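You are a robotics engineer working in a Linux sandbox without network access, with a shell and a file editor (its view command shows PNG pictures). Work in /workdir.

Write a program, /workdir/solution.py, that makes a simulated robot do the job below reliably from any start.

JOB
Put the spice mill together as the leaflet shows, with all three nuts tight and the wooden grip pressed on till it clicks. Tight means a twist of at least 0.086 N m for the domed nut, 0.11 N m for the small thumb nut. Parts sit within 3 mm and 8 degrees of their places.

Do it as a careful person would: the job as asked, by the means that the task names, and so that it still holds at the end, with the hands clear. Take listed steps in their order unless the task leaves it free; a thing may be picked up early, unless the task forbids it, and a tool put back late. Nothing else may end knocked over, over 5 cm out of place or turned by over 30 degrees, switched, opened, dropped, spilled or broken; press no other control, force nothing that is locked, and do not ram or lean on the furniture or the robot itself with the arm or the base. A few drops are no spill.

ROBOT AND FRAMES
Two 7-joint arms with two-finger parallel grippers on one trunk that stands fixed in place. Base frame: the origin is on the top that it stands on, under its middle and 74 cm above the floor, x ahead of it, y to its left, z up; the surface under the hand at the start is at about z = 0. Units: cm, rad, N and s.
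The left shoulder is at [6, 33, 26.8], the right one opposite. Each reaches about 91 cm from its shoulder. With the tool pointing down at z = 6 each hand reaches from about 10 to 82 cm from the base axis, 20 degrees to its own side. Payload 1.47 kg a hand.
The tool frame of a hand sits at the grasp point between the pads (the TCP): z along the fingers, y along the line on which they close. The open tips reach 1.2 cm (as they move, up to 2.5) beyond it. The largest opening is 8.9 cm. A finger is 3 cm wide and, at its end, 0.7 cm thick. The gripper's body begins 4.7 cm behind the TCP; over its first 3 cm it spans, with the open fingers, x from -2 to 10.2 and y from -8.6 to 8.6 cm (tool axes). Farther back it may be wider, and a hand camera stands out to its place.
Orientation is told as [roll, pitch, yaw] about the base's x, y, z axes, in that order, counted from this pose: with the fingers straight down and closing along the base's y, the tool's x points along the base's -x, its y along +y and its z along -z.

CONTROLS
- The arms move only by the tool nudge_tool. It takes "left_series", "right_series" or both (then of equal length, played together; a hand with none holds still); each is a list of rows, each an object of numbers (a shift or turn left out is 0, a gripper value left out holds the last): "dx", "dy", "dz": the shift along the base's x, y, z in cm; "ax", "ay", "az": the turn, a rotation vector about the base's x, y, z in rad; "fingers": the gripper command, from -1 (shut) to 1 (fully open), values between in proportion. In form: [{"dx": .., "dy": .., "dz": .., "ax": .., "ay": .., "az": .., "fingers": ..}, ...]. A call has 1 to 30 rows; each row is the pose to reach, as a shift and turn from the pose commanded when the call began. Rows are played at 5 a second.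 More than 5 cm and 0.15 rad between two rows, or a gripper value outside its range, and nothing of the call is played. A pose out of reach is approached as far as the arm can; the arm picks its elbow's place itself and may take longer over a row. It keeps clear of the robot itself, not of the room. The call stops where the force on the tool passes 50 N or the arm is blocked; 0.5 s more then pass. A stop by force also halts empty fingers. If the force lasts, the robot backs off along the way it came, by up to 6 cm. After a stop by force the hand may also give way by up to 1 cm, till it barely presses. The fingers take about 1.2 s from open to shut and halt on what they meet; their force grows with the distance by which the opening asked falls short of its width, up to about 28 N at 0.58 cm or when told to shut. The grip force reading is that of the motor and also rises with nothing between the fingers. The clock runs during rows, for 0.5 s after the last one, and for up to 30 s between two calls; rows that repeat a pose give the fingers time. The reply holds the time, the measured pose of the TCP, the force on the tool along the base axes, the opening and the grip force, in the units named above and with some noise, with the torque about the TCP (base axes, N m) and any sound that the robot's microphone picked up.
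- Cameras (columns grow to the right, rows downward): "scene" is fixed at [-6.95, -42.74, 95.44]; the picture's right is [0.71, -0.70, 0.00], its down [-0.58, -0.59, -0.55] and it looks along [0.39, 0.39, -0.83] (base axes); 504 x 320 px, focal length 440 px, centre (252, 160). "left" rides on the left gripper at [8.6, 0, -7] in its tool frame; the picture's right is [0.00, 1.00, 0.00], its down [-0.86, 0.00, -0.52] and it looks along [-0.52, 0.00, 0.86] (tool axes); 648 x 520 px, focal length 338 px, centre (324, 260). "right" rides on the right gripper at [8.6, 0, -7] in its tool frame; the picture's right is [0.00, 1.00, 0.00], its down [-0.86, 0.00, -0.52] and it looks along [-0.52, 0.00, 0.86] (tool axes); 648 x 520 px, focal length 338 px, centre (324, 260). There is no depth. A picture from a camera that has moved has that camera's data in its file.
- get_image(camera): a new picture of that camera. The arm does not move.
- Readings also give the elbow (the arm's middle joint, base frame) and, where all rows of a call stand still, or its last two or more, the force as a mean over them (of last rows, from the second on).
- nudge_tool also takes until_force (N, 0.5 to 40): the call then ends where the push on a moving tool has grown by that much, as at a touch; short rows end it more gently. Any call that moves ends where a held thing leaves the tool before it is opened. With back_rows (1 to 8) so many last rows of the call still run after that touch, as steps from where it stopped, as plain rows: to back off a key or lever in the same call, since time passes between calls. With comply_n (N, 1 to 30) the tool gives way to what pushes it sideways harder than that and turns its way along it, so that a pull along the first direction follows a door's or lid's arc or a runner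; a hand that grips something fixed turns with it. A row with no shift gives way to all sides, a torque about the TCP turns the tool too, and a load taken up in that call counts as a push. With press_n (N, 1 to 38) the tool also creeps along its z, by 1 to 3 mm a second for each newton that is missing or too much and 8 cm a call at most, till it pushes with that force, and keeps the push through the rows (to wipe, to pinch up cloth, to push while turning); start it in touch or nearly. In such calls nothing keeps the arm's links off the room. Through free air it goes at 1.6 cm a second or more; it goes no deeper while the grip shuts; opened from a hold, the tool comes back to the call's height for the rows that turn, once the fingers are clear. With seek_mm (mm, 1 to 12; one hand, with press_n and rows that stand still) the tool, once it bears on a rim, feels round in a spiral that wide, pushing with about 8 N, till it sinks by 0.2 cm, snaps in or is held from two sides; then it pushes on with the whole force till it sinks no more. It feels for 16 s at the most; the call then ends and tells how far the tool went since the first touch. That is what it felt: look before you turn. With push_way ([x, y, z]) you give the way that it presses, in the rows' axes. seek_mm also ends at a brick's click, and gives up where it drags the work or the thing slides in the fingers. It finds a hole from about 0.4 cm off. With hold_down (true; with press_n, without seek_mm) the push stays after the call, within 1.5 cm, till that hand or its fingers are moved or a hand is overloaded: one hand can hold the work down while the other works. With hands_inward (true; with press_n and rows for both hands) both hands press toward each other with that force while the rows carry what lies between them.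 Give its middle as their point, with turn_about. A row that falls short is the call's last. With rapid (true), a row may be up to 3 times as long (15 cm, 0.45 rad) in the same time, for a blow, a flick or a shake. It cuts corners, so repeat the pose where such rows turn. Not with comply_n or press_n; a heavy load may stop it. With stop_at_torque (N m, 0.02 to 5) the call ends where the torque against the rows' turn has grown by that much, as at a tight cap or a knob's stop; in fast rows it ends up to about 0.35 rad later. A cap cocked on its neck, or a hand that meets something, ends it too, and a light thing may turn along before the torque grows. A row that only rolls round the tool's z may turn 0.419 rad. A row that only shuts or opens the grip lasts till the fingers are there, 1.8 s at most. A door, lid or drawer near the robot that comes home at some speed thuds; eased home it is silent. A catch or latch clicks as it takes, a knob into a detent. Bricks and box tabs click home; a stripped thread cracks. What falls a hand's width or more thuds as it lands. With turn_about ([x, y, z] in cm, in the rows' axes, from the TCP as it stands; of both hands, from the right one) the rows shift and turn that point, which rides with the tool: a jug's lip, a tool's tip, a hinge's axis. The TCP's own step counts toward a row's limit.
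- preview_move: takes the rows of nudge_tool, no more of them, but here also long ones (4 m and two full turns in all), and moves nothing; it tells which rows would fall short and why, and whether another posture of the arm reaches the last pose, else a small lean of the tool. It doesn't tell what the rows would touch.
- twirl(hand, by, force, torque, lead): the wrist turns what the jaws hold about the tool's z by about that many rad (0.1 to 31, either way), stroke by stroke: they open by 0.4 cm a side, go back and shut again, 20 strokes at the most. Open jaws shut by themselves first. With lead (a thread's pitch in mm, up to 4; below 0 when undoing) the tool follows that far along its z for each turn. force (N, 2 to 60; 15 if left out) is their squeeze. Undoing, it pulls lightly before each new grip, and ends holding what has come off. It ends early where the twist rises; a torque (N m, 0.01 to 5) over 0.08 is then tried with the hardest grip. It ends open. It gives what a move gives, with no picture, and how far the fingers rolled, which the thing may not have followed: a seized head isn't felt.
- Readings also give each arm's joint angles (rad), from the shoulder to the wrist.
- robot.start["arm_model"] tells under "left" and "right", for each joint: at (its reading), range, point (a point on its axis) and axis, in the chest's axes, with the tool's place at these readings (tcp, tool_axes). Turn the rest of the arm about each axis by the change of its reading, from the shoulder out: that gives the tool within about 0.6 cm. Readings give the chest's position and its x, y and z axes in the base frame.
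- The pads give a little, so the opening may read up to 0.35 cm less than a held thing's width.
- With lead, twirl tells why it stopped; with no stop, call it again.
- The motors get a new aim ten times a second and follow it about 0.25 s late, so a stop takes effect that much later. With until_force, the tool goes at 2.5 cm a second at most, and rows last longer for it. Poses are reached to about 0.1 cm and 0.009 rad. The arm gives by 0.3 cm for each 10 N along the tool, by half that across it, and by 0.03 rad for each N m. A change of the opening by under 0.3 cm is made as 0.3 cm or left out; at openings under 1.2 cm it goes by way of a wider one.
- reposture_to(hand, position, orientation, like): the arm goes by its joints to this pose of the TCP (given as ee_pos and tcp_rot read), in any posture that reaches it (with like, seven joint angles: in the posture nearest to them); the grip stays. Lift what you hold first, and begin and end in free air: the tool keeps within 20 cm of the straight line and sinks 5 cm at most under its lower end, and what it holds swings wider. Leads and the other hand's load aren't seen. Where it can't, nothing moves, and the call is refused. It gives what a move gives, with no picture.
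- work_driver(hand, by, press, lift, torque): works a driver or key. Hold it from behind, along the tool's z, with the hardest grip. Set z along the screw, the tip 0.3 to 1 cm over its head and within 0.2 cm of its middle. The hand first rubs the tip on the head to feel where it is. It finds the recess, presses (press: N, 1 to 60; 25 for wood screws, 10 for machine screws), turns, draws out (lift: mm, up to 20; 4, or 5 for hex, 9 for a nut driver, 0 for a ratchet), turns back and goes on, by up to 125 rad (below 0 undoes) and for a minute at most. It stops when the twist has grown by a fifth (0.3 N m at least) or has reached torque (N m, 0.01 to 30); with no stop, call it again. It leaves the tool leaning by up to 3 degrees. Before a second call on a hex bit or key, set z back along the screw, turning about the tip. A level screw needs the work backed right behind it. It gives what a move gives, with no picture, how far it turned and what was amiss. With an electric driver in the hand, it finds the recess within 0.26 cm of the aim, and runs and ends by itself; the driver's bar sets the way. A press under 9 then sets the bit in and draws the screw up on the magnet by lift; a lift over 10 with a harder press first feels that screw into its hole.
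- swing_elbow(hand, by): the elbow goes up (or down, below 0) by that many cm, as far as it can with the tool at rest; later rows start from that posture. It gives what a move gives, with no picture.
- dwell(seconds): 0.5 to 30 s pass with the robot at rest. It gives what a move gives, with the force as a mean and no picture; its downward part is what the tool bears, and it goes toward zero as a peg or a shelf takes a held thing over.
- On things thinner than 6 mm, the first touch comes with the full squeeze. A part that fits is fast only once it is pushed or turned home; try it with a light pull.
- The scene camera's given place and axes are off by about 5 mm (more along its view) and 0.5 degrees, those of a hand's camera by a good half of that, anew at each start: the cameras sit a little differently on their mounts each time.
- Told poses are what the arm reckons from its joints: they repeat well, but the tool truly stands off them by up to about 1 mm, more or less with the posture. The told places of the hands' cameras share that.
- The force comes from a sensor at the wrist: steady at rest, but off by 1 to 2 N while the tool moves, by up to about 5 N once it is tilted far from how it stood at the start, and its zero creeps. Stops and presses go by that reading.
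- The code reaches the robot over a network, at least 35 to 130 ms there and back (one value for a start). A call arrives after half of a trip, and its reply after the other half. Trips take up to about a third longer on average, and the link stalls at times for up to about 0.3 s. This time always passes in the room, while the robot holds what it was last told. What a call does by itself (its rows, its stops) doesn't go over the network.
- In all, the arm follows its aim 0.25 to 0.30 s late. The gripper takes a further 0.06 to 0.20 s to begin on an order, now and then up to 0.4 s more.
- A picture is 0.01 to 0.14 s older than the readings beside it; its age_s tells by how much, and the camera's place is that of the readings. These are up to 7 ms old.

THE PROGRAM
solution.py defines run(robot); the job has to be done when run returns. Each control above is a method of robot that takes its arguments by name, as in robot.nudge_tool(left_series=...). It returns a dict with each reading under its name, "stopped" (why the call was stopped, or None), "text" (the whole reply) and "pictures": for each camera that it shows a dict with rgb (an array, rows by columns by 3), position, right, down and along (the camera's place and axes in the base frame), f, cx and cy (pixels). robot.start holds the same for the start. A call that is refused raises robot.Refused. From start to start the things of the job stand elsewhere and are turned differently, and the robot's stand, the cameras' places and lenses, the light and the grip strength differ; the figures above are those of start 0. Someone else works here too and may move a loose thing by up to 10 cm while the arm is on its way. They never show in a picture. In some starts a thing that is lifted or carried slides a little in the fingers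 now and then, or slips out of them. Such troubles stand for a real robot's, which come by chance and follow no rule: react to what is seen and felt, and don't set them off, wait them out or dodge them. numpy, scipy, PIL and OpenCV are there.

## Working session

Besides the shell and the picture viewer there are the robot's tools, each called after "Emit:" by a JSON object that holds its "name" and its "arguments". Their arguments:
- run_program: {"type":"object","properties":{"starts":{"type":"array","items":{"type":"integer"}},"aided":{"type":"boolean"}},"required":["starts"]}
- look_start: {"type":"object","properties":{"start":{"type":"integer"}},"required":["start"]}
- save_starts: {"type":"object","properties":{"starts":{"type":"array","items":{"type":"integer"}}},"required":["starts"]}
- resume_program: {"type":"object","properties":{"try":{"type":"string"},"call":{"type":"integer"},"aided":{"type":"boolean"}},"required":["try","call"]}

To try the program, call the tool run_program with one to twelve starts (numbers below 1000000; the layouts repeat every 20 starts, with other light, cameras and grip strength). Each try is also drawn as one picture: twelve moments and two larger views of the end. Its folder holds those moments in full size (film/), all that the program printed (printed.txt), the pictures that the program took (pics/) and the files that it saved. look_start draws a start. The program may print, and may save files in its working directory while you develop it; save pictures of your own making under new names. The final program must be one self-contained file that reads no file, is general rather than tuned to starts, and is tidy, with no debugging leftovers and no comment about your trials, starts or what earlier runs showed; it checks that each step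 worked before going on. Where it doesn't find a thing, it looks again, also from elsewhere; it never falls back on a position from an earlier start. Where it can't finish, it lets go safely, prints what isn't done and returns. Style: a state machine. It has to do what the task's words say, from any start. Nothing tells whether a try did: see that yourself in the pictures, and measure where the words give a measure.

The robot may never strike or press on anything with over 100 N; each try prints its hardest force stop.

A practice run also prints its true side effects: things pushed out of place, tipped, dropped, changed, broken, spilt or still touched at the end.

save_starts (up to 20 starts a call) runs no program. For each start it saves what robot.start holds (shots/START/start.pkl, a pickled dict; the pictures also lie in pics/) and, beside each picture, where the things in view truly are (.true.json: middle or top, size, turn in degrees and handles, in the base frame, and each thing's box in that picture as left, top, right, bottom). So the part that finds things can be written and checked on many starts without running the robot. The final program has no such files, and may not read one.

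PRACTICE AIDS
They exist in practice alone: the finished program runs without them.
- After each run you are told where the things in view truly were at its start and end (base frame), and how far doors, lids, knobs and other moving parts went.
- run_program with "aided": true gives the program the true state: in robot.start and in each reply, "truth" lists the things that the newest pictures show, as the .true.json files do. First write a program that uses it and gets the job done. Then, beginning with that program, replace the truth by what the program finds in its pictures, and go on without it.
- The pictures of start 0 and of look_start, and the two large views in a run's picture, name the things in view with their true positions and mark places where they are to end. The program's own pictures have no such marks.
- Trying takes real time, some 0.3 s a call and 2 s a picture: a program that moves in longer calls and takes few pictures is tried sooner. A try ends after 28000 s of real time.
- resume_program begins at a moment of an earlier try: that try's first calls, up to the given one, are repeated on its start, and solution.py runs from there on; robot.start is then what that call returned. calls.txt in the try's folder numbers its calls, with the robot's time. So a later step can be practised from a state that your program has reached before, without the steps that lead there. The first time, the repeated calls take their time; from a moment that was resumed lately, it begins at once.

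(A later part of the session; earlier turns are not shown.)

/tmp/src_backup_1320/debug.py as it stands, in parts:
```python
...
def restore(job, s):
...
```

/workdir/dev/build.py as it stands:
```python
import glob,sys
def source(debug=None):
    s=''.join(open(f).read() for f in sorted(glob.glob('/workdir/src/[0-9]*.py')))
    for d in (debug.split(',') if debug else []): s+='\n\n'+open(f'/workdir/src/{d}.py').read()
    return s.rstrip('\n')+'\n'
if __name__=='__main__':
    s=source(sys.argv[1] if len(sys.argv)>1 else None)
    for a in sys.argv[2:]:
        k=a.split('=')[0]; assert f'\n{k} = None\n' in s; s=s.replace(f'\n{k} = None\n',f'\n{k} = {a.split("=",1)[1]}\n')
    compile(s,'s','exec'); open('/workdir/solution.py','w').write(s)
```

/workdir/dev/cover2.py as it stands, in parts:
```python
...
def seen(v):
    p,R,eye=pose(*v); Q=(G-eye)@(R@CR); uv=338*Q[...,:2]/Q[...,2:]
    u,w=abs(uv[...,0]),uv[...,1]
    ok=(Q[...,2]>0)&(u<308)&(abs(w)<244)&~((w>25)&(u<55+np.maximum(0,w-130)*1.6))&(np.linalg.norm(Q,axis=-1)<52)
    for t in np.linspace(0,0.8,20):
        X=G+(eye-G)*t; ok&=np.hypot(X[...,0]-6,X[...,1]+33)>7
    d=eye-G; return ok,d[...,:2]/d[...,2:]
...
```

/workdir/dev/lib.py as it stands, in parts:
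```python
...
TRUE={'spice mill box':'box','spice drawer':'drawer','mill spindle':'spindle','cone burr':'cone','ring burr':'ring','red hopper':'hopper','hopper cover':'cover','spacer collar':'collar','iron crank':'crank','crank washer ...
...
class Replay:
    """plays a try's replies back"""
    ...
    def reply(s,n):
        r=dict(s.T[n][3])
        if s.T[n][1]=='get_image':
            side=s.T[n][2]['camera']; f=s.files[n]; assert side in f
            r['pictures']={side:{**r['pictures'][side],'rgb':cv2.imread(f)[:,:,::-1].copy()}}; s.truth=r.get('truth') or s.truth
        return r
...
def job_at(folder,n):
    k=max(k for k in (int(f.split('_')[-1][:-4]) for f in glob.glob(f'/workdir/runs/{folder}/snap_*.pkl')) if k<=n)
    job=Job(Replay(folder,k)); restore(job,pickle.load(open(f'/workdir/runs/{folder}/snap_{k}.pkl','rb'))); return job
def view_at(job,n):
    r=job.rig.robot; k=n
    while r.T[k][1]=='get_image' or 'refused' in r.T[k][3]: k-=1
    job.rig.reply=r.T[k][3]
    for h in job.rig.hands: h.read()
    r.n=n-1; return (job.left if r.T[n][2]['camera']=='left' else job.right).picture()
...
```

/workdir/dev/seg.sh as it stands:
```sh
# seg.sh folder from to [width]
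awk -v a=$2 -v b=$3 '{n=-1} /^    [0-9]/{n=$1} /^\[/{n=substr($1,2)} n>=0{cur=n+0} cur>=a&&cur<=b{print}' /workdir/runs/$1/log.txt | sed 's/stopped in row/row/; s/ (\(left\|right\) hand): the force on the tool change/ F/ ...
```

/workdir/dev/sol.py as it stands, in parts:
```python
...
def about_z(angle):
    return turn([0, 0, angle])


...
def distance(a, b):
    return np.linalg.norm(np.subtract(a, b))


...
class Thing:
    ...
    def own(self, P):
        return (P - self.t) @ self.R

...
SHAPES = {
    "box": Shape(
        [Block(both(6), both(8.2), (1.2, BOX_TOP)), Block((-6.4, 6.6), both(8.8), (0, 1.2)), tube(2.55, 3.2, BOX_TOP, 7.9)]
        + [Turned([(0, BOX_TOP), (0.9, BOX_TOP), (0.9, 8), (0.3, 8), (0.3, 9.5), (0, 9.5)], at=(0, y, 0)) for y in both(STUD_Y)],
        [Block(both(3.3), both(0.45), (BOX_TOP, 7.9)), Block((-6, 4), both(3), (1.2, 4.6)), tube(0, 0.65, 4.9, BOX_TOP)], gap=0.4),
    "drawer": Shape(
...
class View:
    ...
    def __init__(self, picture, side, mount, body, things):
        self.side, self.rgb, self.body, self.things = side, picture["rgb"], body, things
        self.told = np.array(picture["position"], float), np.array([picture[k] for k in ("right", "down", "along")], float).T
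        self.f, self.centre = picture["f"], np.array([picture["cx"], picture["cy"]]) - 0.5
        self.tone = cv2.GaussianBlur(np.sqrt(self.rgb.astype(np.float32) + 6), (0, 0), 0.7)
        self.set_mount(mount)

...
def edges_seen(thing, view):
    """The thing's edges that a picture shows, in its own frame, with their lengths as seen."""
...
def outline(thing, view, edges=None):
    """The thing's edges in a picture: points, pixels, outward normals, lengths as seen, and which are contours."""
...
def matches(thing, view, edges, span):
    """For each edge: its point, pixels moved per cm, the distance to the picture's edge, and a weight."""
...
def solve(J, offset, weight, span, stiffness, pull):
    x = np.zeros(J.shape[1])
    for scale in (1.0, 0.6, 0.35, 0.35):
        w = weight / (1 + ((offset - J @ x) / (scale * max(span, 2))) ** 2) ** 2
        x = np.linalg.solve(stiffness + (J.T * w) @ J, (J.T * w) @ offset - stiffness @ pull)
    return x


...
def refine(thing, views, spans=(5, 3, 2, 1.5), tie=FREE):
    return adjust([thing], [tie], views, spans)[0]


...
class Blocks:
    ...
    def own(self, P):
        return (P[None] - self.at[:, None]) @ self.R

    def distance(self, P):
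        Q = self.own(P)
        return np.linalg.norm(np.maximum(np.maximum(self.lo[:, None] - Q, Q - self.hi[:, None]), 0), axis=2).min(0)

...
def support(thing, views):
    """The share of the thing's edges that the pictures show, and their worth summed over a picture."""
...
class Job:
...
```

View /workdir/m1.png

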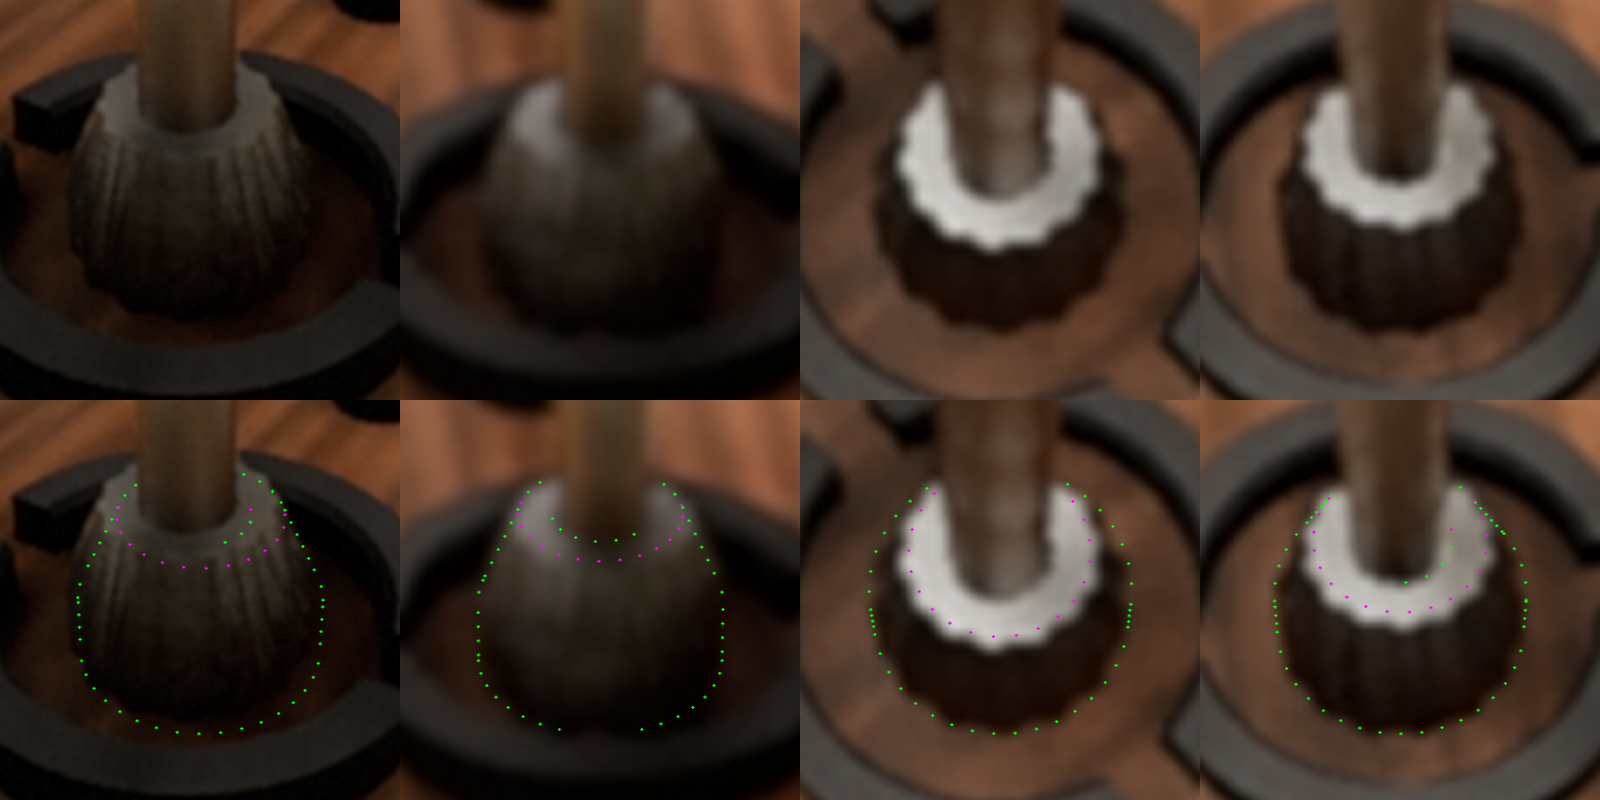

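```bash
cd /workdir; export OMP_NUM_THREADS=1 OPENBLAS_NUM_THREADS=1; cat > dev/t_edges.py <<'E'
"""mean offsets of each edge of the parts, with the parts at their true places"""
from lib import *
G={}
kinds=sys.argv[2].split(',')
for folder in sorted(f.split('/')[-1] for f in glob.glob('/workdir/runs/02[89]_start*')):
    snaps=sorted(int(f.split('_')[-1][:-4]) for f in glob.glob(f'/workdir/runs/{folder}/snap_*.pkl'))
    if not snaps: continue
    job=Job(Replay(folder,0)); r=job.rig.robot; seen=Counter(); cur=None
    for n in sorted(r.files):
        if n<snaps[0]: continue
        k=max(s for s in snaps if s<=n)
        if k!=cur: restore(job,pickle.load(open(f'/workdir/runs/{folder}/snap_{k}.pkl','rb'))); cur=k
        pic=r.T[n][3]['pictures'][r.T[n][2]['camera']]; eye=np.array(pic['position']); v=None
        for t in r.T[n][3].get('truth') or []:
            kind=TRUE.get(t['name'])
            if kind not in kinds or t['tilt']>0 or distance(t['centre'],eye)>27: continue
            key=(kind,*np.round(eye/4),*np.round(t['centre']))
            if seen[key]: continue
            seen[key]+=1
            v=v or view_at(job,n)
            R=about_z(np.radians(t['yaw']+90)); sh=SHAPES[kind]; th=Thing(sh,R,np.array(t['centre'])-R@sh.middle)
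            th=refine(th,[v],(4,3,2),np.diag([5,5,1000,3000,3000,30])**2)
            if support(th,[v])[0]<0.35: continue
            E=edges_seen(th,v); P,uv,nrm,l,co=outline(th,v,E)
            M=matches(th,v,E,3.5); Q=th.own(M[:,:3]); g=M[:,3:6]@th.R
            al={tuple(np.round(p,3)):a for p,a in zip(E[0],E[1])}
            for p,gg,o,w in zip(Q,g,M[:,6],M[:,7]):
                a=al.get(tuple(np.round(p,3)))
                if a is None: continue
                if kind in('drawer','crank'):
                    ax=np.abs(a).argmax()
                    if abs(a[ax])<.99: continue
                    c=[i for i in range(3) if i!=ax]; s=np.array([1,np.sign(p[1]),1]); q=p*s; gg=gg*s
                    G.setdefault((kind,'xyz'[c[0]],round(q[c[0]]*2)/2,'xyz'[c[1]],round(q[c[1]]*2)/2),[]).append([*gg[c],o,w])
                else:
                    rr=np.hypot(*p[:2]); gr=gg[:2]@p[:2]/max(rr,1e-6)
                    if abs(a[2])<.01 and abs(a[:2]@p[:2])<.05*rr: G.setdefault((kind,'r',round(rr*5)/5,'z',round(p[2]*5)/5),[]).append([gr,gg[2],o,w])
                    elif abs(a[2])>.3: G.setdefault((kind,'side r',round(rr*2)/2,'z',round(p[2]*1.)/1),[]).append([gr,0,o,w])
out=[]
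for k in sorted(G):
    A=np.array(G[k])
    if len(A)<250: continue
    x=solve(A[:,:2],A[:,2],A[:,3],3,np.eye(2)*300,np.zeros(2))
    out.append(f"{' '.join(map(str,k))}: n{len(A)} w{A[:,3].mean():.1f} {x}")
open(sys.argv[1],'w').write('\n'.join(out)+'\n')
E
(python dev/t_edges.py /tmp/e0.txt drawer,cone,ring,collar,washer & python dev/t_edges.py /tmp/e1.txt "thumb nut,domed nut,cover,hopper,spindle"; wait); cat /tmp/e0.txt /tmp/e1.txt
```

```text
collar r 0.8 z 1.0: n926 w0.6 [0.   0.03]
collar r 1.2 z 0.0: n1117 w0.9 [ 0. -0.]
collar r 1.2 z 1.0: n2044 w0.6 [-0. -0.]
collar side r 1.5 z 0.0: n281 w0.6 [-0.02  0.  ]
collar side r 1.5 z 1.0: n269 w0.6 [-0.  0.]
cone r 0.6 z 2.0: n1473 w0.7 [-0.03 -0.02]
cone r 1.0 z 2.0: n3256 w0.5 [ 0.05 -0.02]
cone r 1.6 z 0.0: n1954 w0.7 [-0.02 -0.01]
cone r 1.6 z 0.8: n1375 w0.7 [-0.02 -0.02]
cone side r 1.0 z 2.0: n496 w0.5 [0.04 0.  ]
cone side r 1.5 z 0.0: n602 w0.4 [-0.01  0.  ]
cone side r 1.5 z 1.0: n907 w0.4 [0. 0.]
drawer x -3.5 y 2.5: n1121 w0.6 [0.01 0.01]
drawer x -3.5 y 3.0: n337 w0.6 [ 0.01 -0.01]
drawer x -3.5 z 0.0: n708 w1.0 [-0.01  0.02]
drawer x -3.5 z 0.5: n406 w0.4 [-0.06 -0.  ]
drawer x -3.5 z 3.0: n2721 w0.8 [-0.02  0.01]
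drawer x -3.0 y 2.5: n525 w0.4 [-0.07  0.05]
drawer x -3.0 z 0.5: n504 w0.4 [-0.02  0.05]
drawer x 5.0 y 2.5: n338 w0.5 [0.05 0.06]
drawer x 5.0 z 0.5: n304 w0.6 [0.04 0.1 ]
drawer x 5.0 z 3.0: n1425 w0.8 [0.03 0.06]
drawer x 5.5 y 2.5: n949 w0.4 [-0.02 -0.  ]
drawer x 5.5 y 3.0: n321 w0.5 [-0.08 -0.02]
drawer x 5.5 z 0.0: n767 w0.9 [0.   0.01]
drawer x 5.5 z 3.0: n1597 w0.6 [-0.   -0.03]
drawer y 0.5 z 2.0: n315 w0.7 [ 0.02 -0.01]
drawer y 1.0 z 1.5: n263 w0.6 [0.01 0.03]
drawer y 2.5 z 0.0: n386 w1.2 [0.01 0.01]
drawer y 2.5 z 0.5: n3047 w0.5 [-0.01  0.08]
drawer y 2.5 z 3.0: n6377 w0.7 [ 0.02 -0.  ]
drawer y 3.0 z 0.0: n1040 w1.0 [-0.01 -0.01]
drawer y 3.0 z 3.0: n2842 w0.7 [ 0.02 -0.02]
ring r 1.8 z 0.0: n1279 w0.6 [-0.02 -0.01]
ring r 1.8 z 2.0: n5181 w0.6 [0.04 0.04]
ring r 2.4 z 0.0: n2088 w0.6 [-0.02 -0.  ]
ring r 2.4 z 2.0: n6876 w0.6 [-0.01  0.01]
ring side r 2.5 z 0.0: n329 w0.4 [0.01 0.  ]
ring side r 2.5 z 1.0: n819 w0.4 [-0.  0.]
ring side r 2.5 z 2.0: n445 w0.5 [-0.01  0.  ]
ring side r 3.0 z 0.0: n695 w0.3 [0.01 0.  ]
ring side r 3.0 z 1.0: n399 w0.3 [0. 0.]
washer r 0.4 z 0.2: n1009 w0.6 [-0.03  0.03]
washer r 1.2 z 0.0: n1492 w0.8 [-0.04 -0.04]
washer r 1.2 z 0.2: n3201 w0.6 [-0.02  0.  ]
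washer side r 1.0 z 0.0: n414 w0.3 [-0.02  0.  ]
cover r 0.6 z 2.6: n629 w1.0 [-0.02 -0.03]
cover r 1.2 z 1.4: n980 w0.5 [0.01 0.02]
cover r 1.2 z 2.6: n1293 w0.8 [-0.01 -0.  ]
cover r 3.4 z 0.0: n425 w1.1 [0.02 0.02]
cover r 3.8 z 0.4: n807 w1.1 [-0.01  0.03]
cover r 3.8 z 0.6: n520 w1.1 [-0.01  0.02]
cover r 3.8 z 0.8: n3382 w0.8 [ 0.04 -0.04]
cover r 4.0 z 0.4: n763 w1.1 [-0.    0.02]
cover r 4.0 z 0.6: n578 w1.1 [0.   0.04]
cover r 4.0 z 0.8: n3574 w0.8 [ 0.04 -0.03]
cover side r 1.0 z 2.0: n574 w0.7 [0.02 0.  ]
domed nut r 1.2 z 0.0: n783 w0.8 [0.02 0.01]
domed nut r 1.2 z 1.0: n2167 w0.5 [-0.    0.05]
domed nut side r 1.5 z 1.0: n276 w0.5 [0.01 0.  ]
hopper r 0.8 z 4.0: n901 w0.9 [0.   0.02]
hopper r 1.0 z 3.2: n751 w1.0 [-0.04  0.02]
hopper r 1.0 z 4.0: n1682 w0.8 [0.04 0.04]
hopper r 2.6 z 0.0: n921 w1.0 [-0.    0.06]
hopper r 2.8 z 0.0: n2503 w1.0 [ 0.01 -0.02]
hopper r 2.8 z 0.2: n554 w0.8 [0.01 0.01]
hopper r 3.4 z 4.0: n255 w0.4 [0.08 0.01]
hopper r 3.6 z 5.0: n7793 w0.7 [0.02 0.07]
hopper r 3.8 z 4.8: n2068 w1.0 [0.03 0.15]
hopper r 3.8 z 5.0: n7695 w0.8 [ 0.01 -0.  ]
hopper r 7.8 z 0.4: n743 w0.7 [0.03 0.09]
hopper side r 1.0 z 4.0: n457 w0.6 [-0.  0.]
hopper side r 3.0 z 0.0: n594 w0.3 [-0.  0.]
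hopper side r 3.0 z 1.0: n298 w0.7 [-0.02  0.  ]
hopper side r 3.0 z 2.0: n620 w0.6 [-0.  0.]
hopper side r 3.5 z 3.0: n589 w0.6 [0.06 0.  ]
hopper side r 3.5 z 4.0: n548 w0.5 [-0.02  0.  ]
hopper side r 4.0 z 5.0: n412 w0.7 [0.01 0.  ]
hopper side r 8.0 z 0.0: n849 w0.4 [0.01 0.  ]
spindle r 0.2 z 12.2: n535 w0.3 [-0.02 -0.01]
spindle r 0.2 z 13.2: n749 w0.3 [-0.01 -0.01]
spindle r 0.2 z 13.4: n320 w0.3 [-0.03  0.01]
spindle r 0.4 z 12.2: n576 w0.3 [-0.02 -0.02]
spindle r 0.4 z 13.2: n833 w0.3 [-0.01  0.  ]
spindle r 0.4 z 13.4: n354 w0.3 [-0.01 -0.  ]
spindle r 0.6 z 11.2: n1935 w0.5 [0. 0.]
spindle side r 0.5 z 1.0: n322 w0.4 [-0.01  0.  ]
spindle side r 0.5 z 2.0: n567 w0.4 [-0.  0.]
spindle side r 0.5 z 3.0: n1037 w0.4 [-0.01  0.  ]
spindle side r 0.5 z 4.0: n1322 w0.4 [-0.01  0.  ]
spindle side r 0.5 z 5.0: n1544 w0.4 [-0.01  0.  ]
spindle side r 0.5 z 6.0: n1470 w0.4 [-0.01  0.  ]
spindle side r 0.5 z 7.0: n1612 w0.5 [-0.01  0.  ]
spindle side r 0.5 z 8.0: n1597 w0.5 [-0.01  0.  ]
spindle side r 0.5 z 9.0: n1496 w0.5 [-0.  0.]
spindle side r 0.5 z 10.0: n1440 w0.5 [-0.  0.]
spindle side r 0.5 z 11.0: n1463 w0.5 [-0.  0.]
spindle side r 0.5 z 12.0: n1794 w0.5 [-0.  0.]
spindle side r 0.5 z 13.0: n1124 w0.5 [-0.01  0.  ]
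thumb nut r 0.4 z 2.0: n3083 w0.4 [-0.03  0.02]
thumb nut r 0.6 z 0.0: n1351 w0.6 [0.05 0.03]
thumb nut r 1.0 z 1.0: n3161 w0.7 [-0.01 -0.01]
thumb nut r 1.0 z 2.0: n6805 w0.6 [-0.02  0.01]
thumb nut side r 0.5 z 0.0: n326 w0.5 [0.04 0.  ]
thumb nut side r 1.0 z 1.0: n883 w0.6 [0.01 0.  ]
thumb nut side r 1.0 z 2.0: n892 w0.6 [0. 0.]
```

```bash
cd /workdir; bash dev/seg.sh 029_start54 690 835 150 | grep -v "reposture"
```

```text
690 l 14 press_n=3.7 p 36.05,2.54,18.21 r -0.01,0.00,1.64 w 2.51 F 0.3,1.1,3.2 Tz -0.010
691 l 7 uf=3 p 36.04,2.55,18.21 r -0.01,0.00,1.64 w 2.51 F 1.0,0.1,1.1 Tz 0.000 STOP row 3 Fd 
692 l 14 press_n=3.7 p 36.02,2.54,17.31 r 0.00,0.01,1.64 w 2.51 F -1.5,2.2,4.0 Tz -0.020
  => RELEASE cpu 0.0 collar at [36.05  2.59 15.36] tilt 0 yaw 169 | err [ 0.05 -0.01 -4.34] tilt 1 yaw 49
[692 1347s] RELEASE collar
693 l 2  p 36.01,2.56,17.31 r 0.00,0.01,1.64 w 3.32 F 1.3,-0.5,0.6 Tz -0.020
694 l 7 uf=5 p 36.08,2.58,19.67 r 0.00,0.01,1.64 w 3.32 F 1.1,-0.5,0.5 Tz -0.010
695 l 2  p 36.09,2.58,19.66 r 0.00,0.01,1.64 w 5.33 F 1.1,-0.6,0.5 Tz -0.010
696 l 4  p 36.05,2.58,22.64 r 0.00,0.01,1.64 w 5.33 F 1.2,-0.5,0.6 Tz -0.020
  => CHECK cpu 0.0 collar at [36.05  2.59 15.36] tilt 0 yaw 169 | err [ 0.05 -0.01 -4.34] tilt 1 yaw 49
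[696 1353s] CHECK collar
  => NEXT_PART cpu 0.4 collar at [36.06  2.58 15.5 ] tilt 0 yaw 169 | err [ 0.16 -0.02  0.  ] tilt 0 yaw 49
[700 1357s] NEXT_PART collar
  => FIND cpu 0.0
[700 1357s] FIND crank
701 l 5  p 36.09,2.54,28.05 r 0.00,0.01,1.64 w 5.33 F 1.4,-0.5,0.4 Tz -0.020
705 r 2  p 45.52,-17.45,15.81 r 0.00,-0.28,-2.79 w 0.40 F 0.4,-0.3,-0.5 Tz 0.000
  => CHOOSE cpu 2.0 crank at [ 40.62 -19.55   1.99] tilt 0 yaw -26 | err [ 0.02 -0.05 -0.01] tilt 0 yaw 65
[708 1370s] CHOOSE crank
  => GRASP cpu 0.4 right seat True cost 0.2 x 0.0 lean 0.00 aside 0 depth 0.4 open 4.0 drop 0.00
[708 1370s] GRASP crank
710 r 2  p 36.81,-17.75,9.16 r 0.00,0.00,-0.45 w 4.00 F 0.1,0.3,-0.8 Tz 0.020
712 r 3  p 36.85,-17.65,9.26 r 0.00,0.00,-0.45 w 4.00 F 0.0,0.0,-0.8 Tz 0.010
713 r 24 uf=4 p 36.90,-17.77,3.34 r 0.00,0.00,-0.45 w 4.00 F 0.6,0.0,-0.9 Tz 0.010
714 r 2  p 36.90,-17.77,3.34 r 0.00,0.00,-0.45 w 2.20 F 0.7,0.1,-0.7 Tz 0.010
715 r 11 uf=12 p 36.88,-17.69,6.90 r 0.00,0.00,-0.45 w 2.20 F 0.0,-0.3,-1.4 Tz 0.000
  => CARRY cpu 0.1 crank at [ 40.62 -19.48   5.55] tilt 0 yaw -26 | err [0.02 0.02 3.55] tilt 0 yaw 65
[715 1387s] CARRY crank
716 r 9  p 36.85,-17.78,21.99 r -0.00,-0.00,-0.45 w 2.20 F 0.3,0.0,-1.7 Tz 0.010
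718 l 2  p 20.00,54.98,31.97 r 0.00,-0.00,-2.15 w 0.00 F 1.1,-0.5,0.7 Tz -0.010
  => LINE_UP cpu 2.9 crank at [36.37 -1.6  23.15] tilt 0 yaw -86 | err [ 0.07 -0.    0.15] tilt 0 yaw 4
[721 1398s] LINE_UP crank
722 r 4  p 35.97,2.62,24.35 r 0.00,0.00,-1.73 w 2.20 F 0.2,0.0,-2.1 Tz 0.010
723 r 8 uf=3 p 35.88,2.58,21.19 r 0.00,0.00,-1.73 w 2.20 F 0.3,-0.1,-1.5 Tz 0.010
726 r 3  p 35.94,2.67,21.27 r 0.00,-0.01,-1.82 w 2.20 F 0.3,-0.5,-1.5 Tz 0.020
729 r 4  p 35.89,2.60,21.20 r 0.00,-0.00,-1.95 w 2.20 F 0.1,-0.7,-1.5 Tz 0.010
732 r 3  p 35.85,2.62,21.22 r -0.00,0.00,-1.85 w 2.20 F 0.2,0.3,-1.5 Tz 0.020
  => INSERT cpu 2.6 crank at [34.8  -1.32 19.99] tilt 0 yaw -106 | err [ 0.4  -0.12  0.09] tilt 0 yaw -22
[732 1410s] INSERT crank
733 r 20 uf=3 p 35.99,2.67,19.38 r -0.00,0.00,-1.85 w 2.20 F 0.2,0.0,-0.6 Tz 0.020 STOP row 16 F
734 r 14 press_n=1.5 p 36.03,2.59,18.59 r -0.01,0.00,-1.85 w 2.20 F -0.1,0.0,1.5 Tz 0.010
735 r 3 uf=3 p 36.02,2.60,18.59 r -0.01,0.00,-1.85 w 2.20 F 0.0,-0.1,0.1 Tz 0.010 STOP row 3 Fd
  => RELEASE cpu 0.0 crank at [34.97 -1.33 17.35] tilt 0 yaw -106 | err [ 0.57 -0.13 -2.55] tilt 0 yaw -22
[735 1418s] RELEASE crank
736 r 5  p 36.00,2.61,18.59 r 0.00,0.00,-1.50 w 2.20 F 0.2,0.1,-0.9 Tz 0.010
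737 r 2  p 35.99,2.61,18.59 r 0.01,-0.00,-1.50 w 2.94 F 0.3,0.2,-0.9 Tz 0.010
738 r 7 uf=5 p 35.98,2.57,21.09 r 0.01,-0.00,-1.50 w 2.94 F 0.4,-0.2,-1.2 Tz 0.010
739 r 2  p 35.98,2.57,21.08 r 0.01,-0.00,-1.50 w 4.96 F 0.3,-0.1,-1.3 Tz 0.010
740 r 4  p 36.01,2.60,24.12 r 0.01,-0.00,-1.50 w 4.96 F 0.4,-0.3,-0.8 Tz 0.010
  => CHECK cpu 0.0 crank at [36.38 -1.44 17.35] tilt 0 yaw -86 | err [ 1.98 -0.24 -2.55] tilt 0 yaw -22
[740 1425s] CHECK crank
  => NEXT_PART cpu 0.7 crank at [36.27 -1.62 16.9 ] tilt 6 yaw -87 | err [ 0.07 -0.02  0.1 ] tilt 6 yaw 3
[743 1429s] NEXT_PART crank
  => FIND cpu 0.0
[743 1429s] FIND washer
745 r 6  p 23.92,-12.66,13.08 r 0.00,-0.28,-2.09 w 4.96 F 0.3,-0.2,-1.0 Tz 0.000
746 r 2  p 23.92,-12.66,13.08 r 0.00,-0.28,-2.09 w 0.47 F 0.1,-0.2,-1.0 Tz 0.010
748 r 6  p 23.91,-12.68,22.01 r 0.00,-0.28,-2.09 w 0.47 F 0.4,-0.3,-1.1 Tz -0.010
750 r 6  p 25.16,-16.04,13.11 r 0.00,-0.28,2.79 w 0.47 F 0.3,-0.5,-0.6 Tz 0.000
  => CHOOSE cpu 0.7 washer at [ 22.58 -15.02   1.94] tilt 0 yaw -121 | err [ 0.08 -0.02 -0.06] tilt 0 yaw 0
[751 1440s] CHOOSE washer
  => GRASP cpu 2.5 right seat True cost 1.3 x 0.0 lean -0.39 aside 0 depth 0.4 open 3.0 drop 0.00
[751 1440s] GRASP washer
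752 r 4  p 25.17,-16.05,15.99 r 0.00,-0.28,2.79 w 0.47 F 0.3,0.2,-1.1 Tz 0.020
754 r 6  p 22.79,-14.27,7.93 r 0.00,-0.39,-1.84 w 0.47 F 0.4,0.2,-1.2 Tz 0.000
755 r 2  p 22.79,-14.27,7.93 r 0.00,-0.39,-1.84 w 3.01 F 0.4,0.1,-1.3 Tz -0.010
757 r 3  p 22.79,-14.27,7.93 r 0.00,-0.39,-1.84 w 3.01 F 0.4,0.2,-1.2 Tz -0.010
758 r 17 uf=4 p 22.78,-14.21,3.88 r 0.00,-0.40,-1.84 w 3.01 F 0.7,-0.4,-0.6 Tz -0.030
759 r 2  p 22.78,-14.21,3.88 r 0.00,-0.40,-1.84 w 2.11 F 0.5,-0.3,-0.6 Tz -0.020
760 r 11 uf=12 p 22.78,-14.16,7.39 r 0.00,-0.39,-1.84 w 2.11 F 0.7,-0.2,-1.2 Tz -0.030
  => CARRY cpu 0.1 washer at [ 22.56 -14.97   5.45] tilt 0 yaw -121 | err [0.06 0.03 3.45] tilt 0 yaw 0
[760 1459s] CARRY washer
761 r 8  p 22.75,-14.18,21.98 r 0.00,-0.40,-1.84 w 2.11 F 0.4,-0.5,-1.1 Tz -0.010
763 l 2  p 20.06,55.04,31.97 r -0.00,0.00,-2.15 w 0.00 F 1.1,-0.6,0.6 Tz -0.020
  => LINE_UP cpu 3.3 washer at [36.07  2.67 22.01] tilt 0 yaw -101 | err [ 0.07 -0.13  0.01] tilt 0 yaw 25
[766 1469s] LINE_UP washer
767 r 3  p 35.86,3.59,23.91 r -0.00,-0.40,-1.50 w 2.11 F 0.6,-0.2,-0.9 Tz -0.020
768 r 8 uf=3 p 35.92,3.60,20.85 r -0.00,-0.40,-1.50 w 2.11 F 0.7,-0.5,-1.2 Tz -0.020
771 r 3  p 35.92,3.59,20.84 r 0.00,-0.39,-1.50 w 2.11 F 0.2,-0.2,-1.1 Tz 0.010
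  => INSERT cpu 0.9 washer at [36.03  2.74 18.93] tilt 0 yaw -101 | err [ 0.03 -0.16  0.03] tilt 1 yaw 25
[771 1476s] INSERT washer
772 r 13 uf=3 p 35.96,3.63,20.28 r 0.00,-0.39,-1.50 w 2.11 F 0.2,-0.6,-0.2 Tz 0.000 STOP row 7 Fd
773 r 14 press_n=1.9 p 35.92,3.60,20.27 r 0.00,-0.39,-1.50 w 2.11 F 0.3,-0.3,1.8 Tz 0.000
774 r 10 uf=3 p 35.95,3.63,20.28 r 0.00,-0.39,-1.50 w 2.11 F 0.1,-0.3,-0.4 Tz 0.000 STOP row 3 Fd
775 r 14 press_n=1.9 p 35.95,3.59,19.84 r 0.00,-0.39,-1.50 w 2.11 F 0.4,-0.2,1.6 Tz 0.000
776 r 7 uf=3 p 35.98,3.61,19.75 r 0.00,-0.39,-1.50 w 2.11 F 0.6,-0.3,0.0 Tz -0.020 STOP row 3 Fd
777 r 14 press_n=1.9 p 35.92,3.54,19.76 r 0.00,-0.39,-1.50 w 2.11 F 0.5,-0.3,2.3 Tz -0.010
778 r 6 uf=3 p 35.94,3.57,19.75 r 0.00,-0.39,-1.50 w 2.11 F 0.3,-0.2,0.3 Tz 0.010 STOP row 3 Fd
779 r 14 press_n=1.9 p 35.95,3.55,19.75 r 0.00,-0.39,-1.50 w 2.11 F 0.2,-0.3,1.6 Tz 0.010
780 r 6 uf=3 p 35.96,3.59,19.75 r 0.00,-0.39,-1.50 w 2.11 F 0.5,-0.3,-0.2 Tz -0.010 STOP row 3 Fd
781 r 4  p 35.95,3.58,20.76 r 0.00,-0.39,-1.50 w 2.11 F 0.0,-1.1,-3.0 Tz -0.010
  => LINE_UP cpu 0.1 washer at [36.05  2.72 18.85] tilt 0 yaw -101 | err [ 0.05 -0.18 -0.05] tilt 1 yaw 25
[781 1497s] LINE_UP washer
782 r 3  p 35.86,3.60,20.81 r 0.00,-0.39,-1.50 w 2.11 F 0.2,-1.0,-2.7 Tz 0.000
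783 r 1 uf=3 p 35.98,3.55,20.85 r 0.00,-0.39,-1.50 w 2.11 F -0.3,-0.7,-2.6 Tz 0.020
786 r 3  p 35.91,3.63,20.99 r 0.01,-0.40,-1.51 w 2.11 F 0.2,-0.6,1.6 Tz -0.020
  => INSERT cpu 2.9 washer at [36.    2.74 19.09] tilt 0 yaw -101 | err [-0.   -0.06  0.19] tilt 0 yaw 25
[786 1504s] INSERT washer
787 r 14 uf=3 p 35.90,3.59,19.94 r 0.00,-0.40,-1.51 w 2.11 F 0.3,-0.7,-3.1 Tz -0.010 STOP row 8 Fd
788 r 14 press_n=4.6 p 35.98,3.68,19.73 r 0.01,-0.40,-1.51 w 2.11 F -1.1,-2.7,6.1 Tz -0.020
789 r 6 uf=3 p 35.98,3.69,19.73 r 0.01,-0.40,-1.51 w 2.11 F -0.4,-1.4,-0.5 Tz 0.000 STOP row 3 Fd
790 r 14 press_n=4.6 p 35.99,3.68,19.73 r 0.01,-0.40,-1.51 w 2.11 F -0.8,-2.1,4.9 Tz -0.030
791 r 6 uf=3 p 35.97,3.69,19.73 r 0.01,-0.40,-1.51 w 2.11 F 0.3,-1.2,-0.4 Tz -0.030 STOP row 3 Fd
792 r 14 press_n=4.6 p 35.94,3.68,19.72 r 0.01,-0.40,-1.51 w 2.17 F -0.1,-1.0,4.4 Tz 0.010
793 r 6 uf=3 p 35.94,3.69,19.72 r 0.01,-0.40,-1.51 w 2.17 F -0.1,-0.7,-0.4 Tz 0.000 STOP row 3 Fd
794 r 14 press_n=4.6 p 35.97,3.68,19.71 r 0.01,-0.40,-1.51 w 2.17 F -0.3,-1.7,4.6 Tz -0.010
795 r 6 uf=3 p 35.97,3.69,19.72 r 0.01,-0.40,-1.51 w 2.17 F -0.1,-0.9,-0.4 Tz 0.010 STOP row 3 Fd
796 r 4  p 35.92,3.59,20.95 r 0.01,-0.40,-1.51 w 2.17 F 0.6,-0.3,-1.8 Tz -0.020
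  => TROUBLE the washer does not go in cpu 0.1 washer at [36.01  2.71 19.05] tilt 0 yaw -101 | err [ 0.01 -0.09  0.15] tilt 0 yaw 25
[796 1525s] RECOVER washer
  => CARRY cpu 0.0 washer at [36.01  2.71 19.05] tilt 0 yaw -101 | err [ 0.01 -0.09  0.15] tilt 0 yaw 25
[796 1525s] CARRY washer
798 r 5  p 35.88,3.63,28.03 r 0.01,-0.40,-1.51 w 2.17 F 0.7,-0.4,-1.6 Tz -0.020
800 r 4  p 35.88,3.67,23.77 r 0.01,-0.40,-1.51 w 2.17 F 0.5,-0.3,-2.2 Tz -0.010
801 l 2  p 20.04,54.99,31.99 r 0.01,-0.01,-2.15 w 0.00 F 1.0,-0.5,0.7 Tz -0.010
  => LINE_UP cpu 4.5 washer at [35.99  2.83 21.92] tilt 0 yaw -101 | err [ 0.09 -0.07  0.02] tilt 0 yaw 26
[804 1539s] LINE_UP washer
805 r 3  p 35.92,3.63,23.81 r -0.00,-0.39,-1.50 w 2.17 F 0.3,-0.4,-1.9 Tz 0.000
806 r 8 uf=3 p 35.92,3.62,20.83 r -0.00,-0.39,-1.50 w 2.17 F 0.1,-0.4,-1.9 Tz 0.010 STOP row 8 Fd
809 r 3  p 35.90,3.64,20.88 r 0.01,-0.39,-1.51 w 2.17 F 0.4,0.0,-2.0 Tz -0.010
  => INSERT cpu 2.4 washer at [36.    2.77 18.97] tilt 0 yaw -101 | err [ 0.1  -0.13  0.07] tilt 0 yaw 26
[809 1549s] INSERT washer
810 r 14 uf=3 p 35.93,3.66,20.83 r 0.01,-0.40,-1.51 w 2.17 F 0.4,-0.3,-0.7 Tz 0.000 STOP row 3 Fd
811 r 14 press_n=1.5 p 35.86,3.62,20.82 r 0.01,-0.40,-1.51 w 2.17 F 0.5,-0.4,-0.2 Tz 0.000
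812 r 13 uf=3 p 35.88,3.66,20.78 r 0.01,-0.39,-1.51 w 2.17 F 0.3,0.2,-1.7 Tz -0.010 STOP row 3 Fd
813 r 14 press_n=1.5 p 35.85,3.64,19.84 r 0.01,-0.39,-1.51 w 2.17 F 0.5,-0.6,-1.8 Tz -0.010
814 r 7 uf=3 p 35.87,3.63,19.79 r 0.01,-0.40,-1.51 w 2.17 F 0.6,-0.4,-0.1 Tz -0.020 STOP row 3 Fd
815 r 14 press_n=1.5 p 35.90,3.64,19.80 r 0.01,-0.40,-1.51 w 2.17 F 0.4,-0.8,1.7 Tz 0.000
816 r 6 uf=3 p 35.93,3.64,19.72 r 0.01,-0.40,-1.51 w 2.17 F 0.4,-0.7,-0.9 Tz 0.000 STOP row 3 Fd
817 r 14 press_n=1.5 p 35.84,3.61,19.72 r 0.01,-0.40,-1.51 w 2.17 F 0.4,-0.2,0.0 Tz 0.000
818 r 6 uf=3 p 35.87,3.67,19.69 r 0.01,-0.40,-1.51 w 2.17 F 0.6,-0.4,-0.3 Tz -0.020 STOP row 3 Fd
819 r 4  p 35.86,3.63,20.90 r 0.01,-0.39,-1.51 w 2.17 F 0.6,-0.5,-1.9 Tz -0.020
  => LINE_UP cpu 0.1 washer at [35.96  2.76 18.99] tilt 0 yaw -101 | err [ 0.06 -0.14  0.09] tilt 0 yaw 26
[819 1570s] LINE_UP washer
820 r 3  p 35.86,3.62,20.89 r 0.01,-0.39,-1.51 w 2.17 F 0.7,-0.7,-2.0 Tz -0.020
821 r 1 uf=3 p 35.86,3.63,20.89 r 0.01,-0.39,-1.51 w 2.17 F 0.7,-0.5,-1.9 Tz -0.020
824 r 3  p 35.96,3.62,20.86 r -0.00,-0.39,-1.51 w 2.17 F 0.4,-1.0,-1.7 Tz -0.010
  => INSERT cpu 2.6 washer at [36.03  2.77 18.96] tilt 0 yaw -102 | err [ 0.13 -0.13 -0.04] tilt 0 yaw 26
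[824 1576s] INSERT washer
825 r 14 uf=3 p 35.99,3.63,20.11 r -0.00,-0.39,-1.51 w 2.17 F 0.8,-0.2,-1.7 Tz -0.030 STOP row 8 Fd
826 r 14 press_n=1.5 p 35.97,3.57,19.71 r -0.00,-0.39,-1.51 w 2.17 F 0.4,-0.2,0.1 Tz 0.000
827 r 6 uf=3 p 35.99,3.67,19.75 r -0.00,-0.39,-1.51 w 2.17 F 0.4,-0.5,-0.3 Tz -0.030 STOP row 3 Fd
828 r 14 press_n=1.5 p 36.01,3.60,19.73 r -0.01,-0.40,-1.51 w 2.17 F 0.7,-0.5,-0.4 Tz -0.030
829 r 6 uf=3 p 36.00,3.61,19.72 r -0.01,-0.40,-1.51 w 2.17 F 0.5,-0.6,-0.5 Tz -0.020 STOP row 3 Fd
830 r 14 press_n=1.5 p 35.99,3.63,19.73 r -0.00,-0.40,-1.51 w 2.17 F 0.3,-1.1,1.9 Tz -0.010
831 r 6 uf=3 p 35.98,3.65,19.72 r -0.01,-0.40,-1.51 w 2.17 F 0.3,-0.7,0.1 Tz -0.010 STOP row 3 Fd
832 r 14 press_n=1.5 p 35.97,3.59,19.78 r -0.00,-0.40,-1.51 w 2.17 F 0.6,-0.6,1.7 Tz -0.020
833 r 6 uf=3 p 35.98,3.62,19.73 r -0.01,-0.40,-1.51 w 2.17 F 0.3,-0.6,-0.7 Tz 0.000 STOP row 3 Fd
834 r 4  p 36.00,3.62,20.88 r -0.01,-0.40,-1.51 w 2.17 F 0.8,-0.6,-1.9 Tz -0.030
  => TROUBLE the washer does not go in cpu 0.1 washer at [36.06  2.76 18.99] tilt 0 yaw -102 | err [ 0.16 -0.14 -0.01] tilt 0 yaw 26
[834 1598s] RECOVER washer
  => CARRY cpu 0.1 washer at [36.06  2.76 18.99] tilt 0 yaw -102 | err [ 0.16 -0.14 -0.01] tilt 0 yaw 26
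[834 1598s] CARRY washer
```

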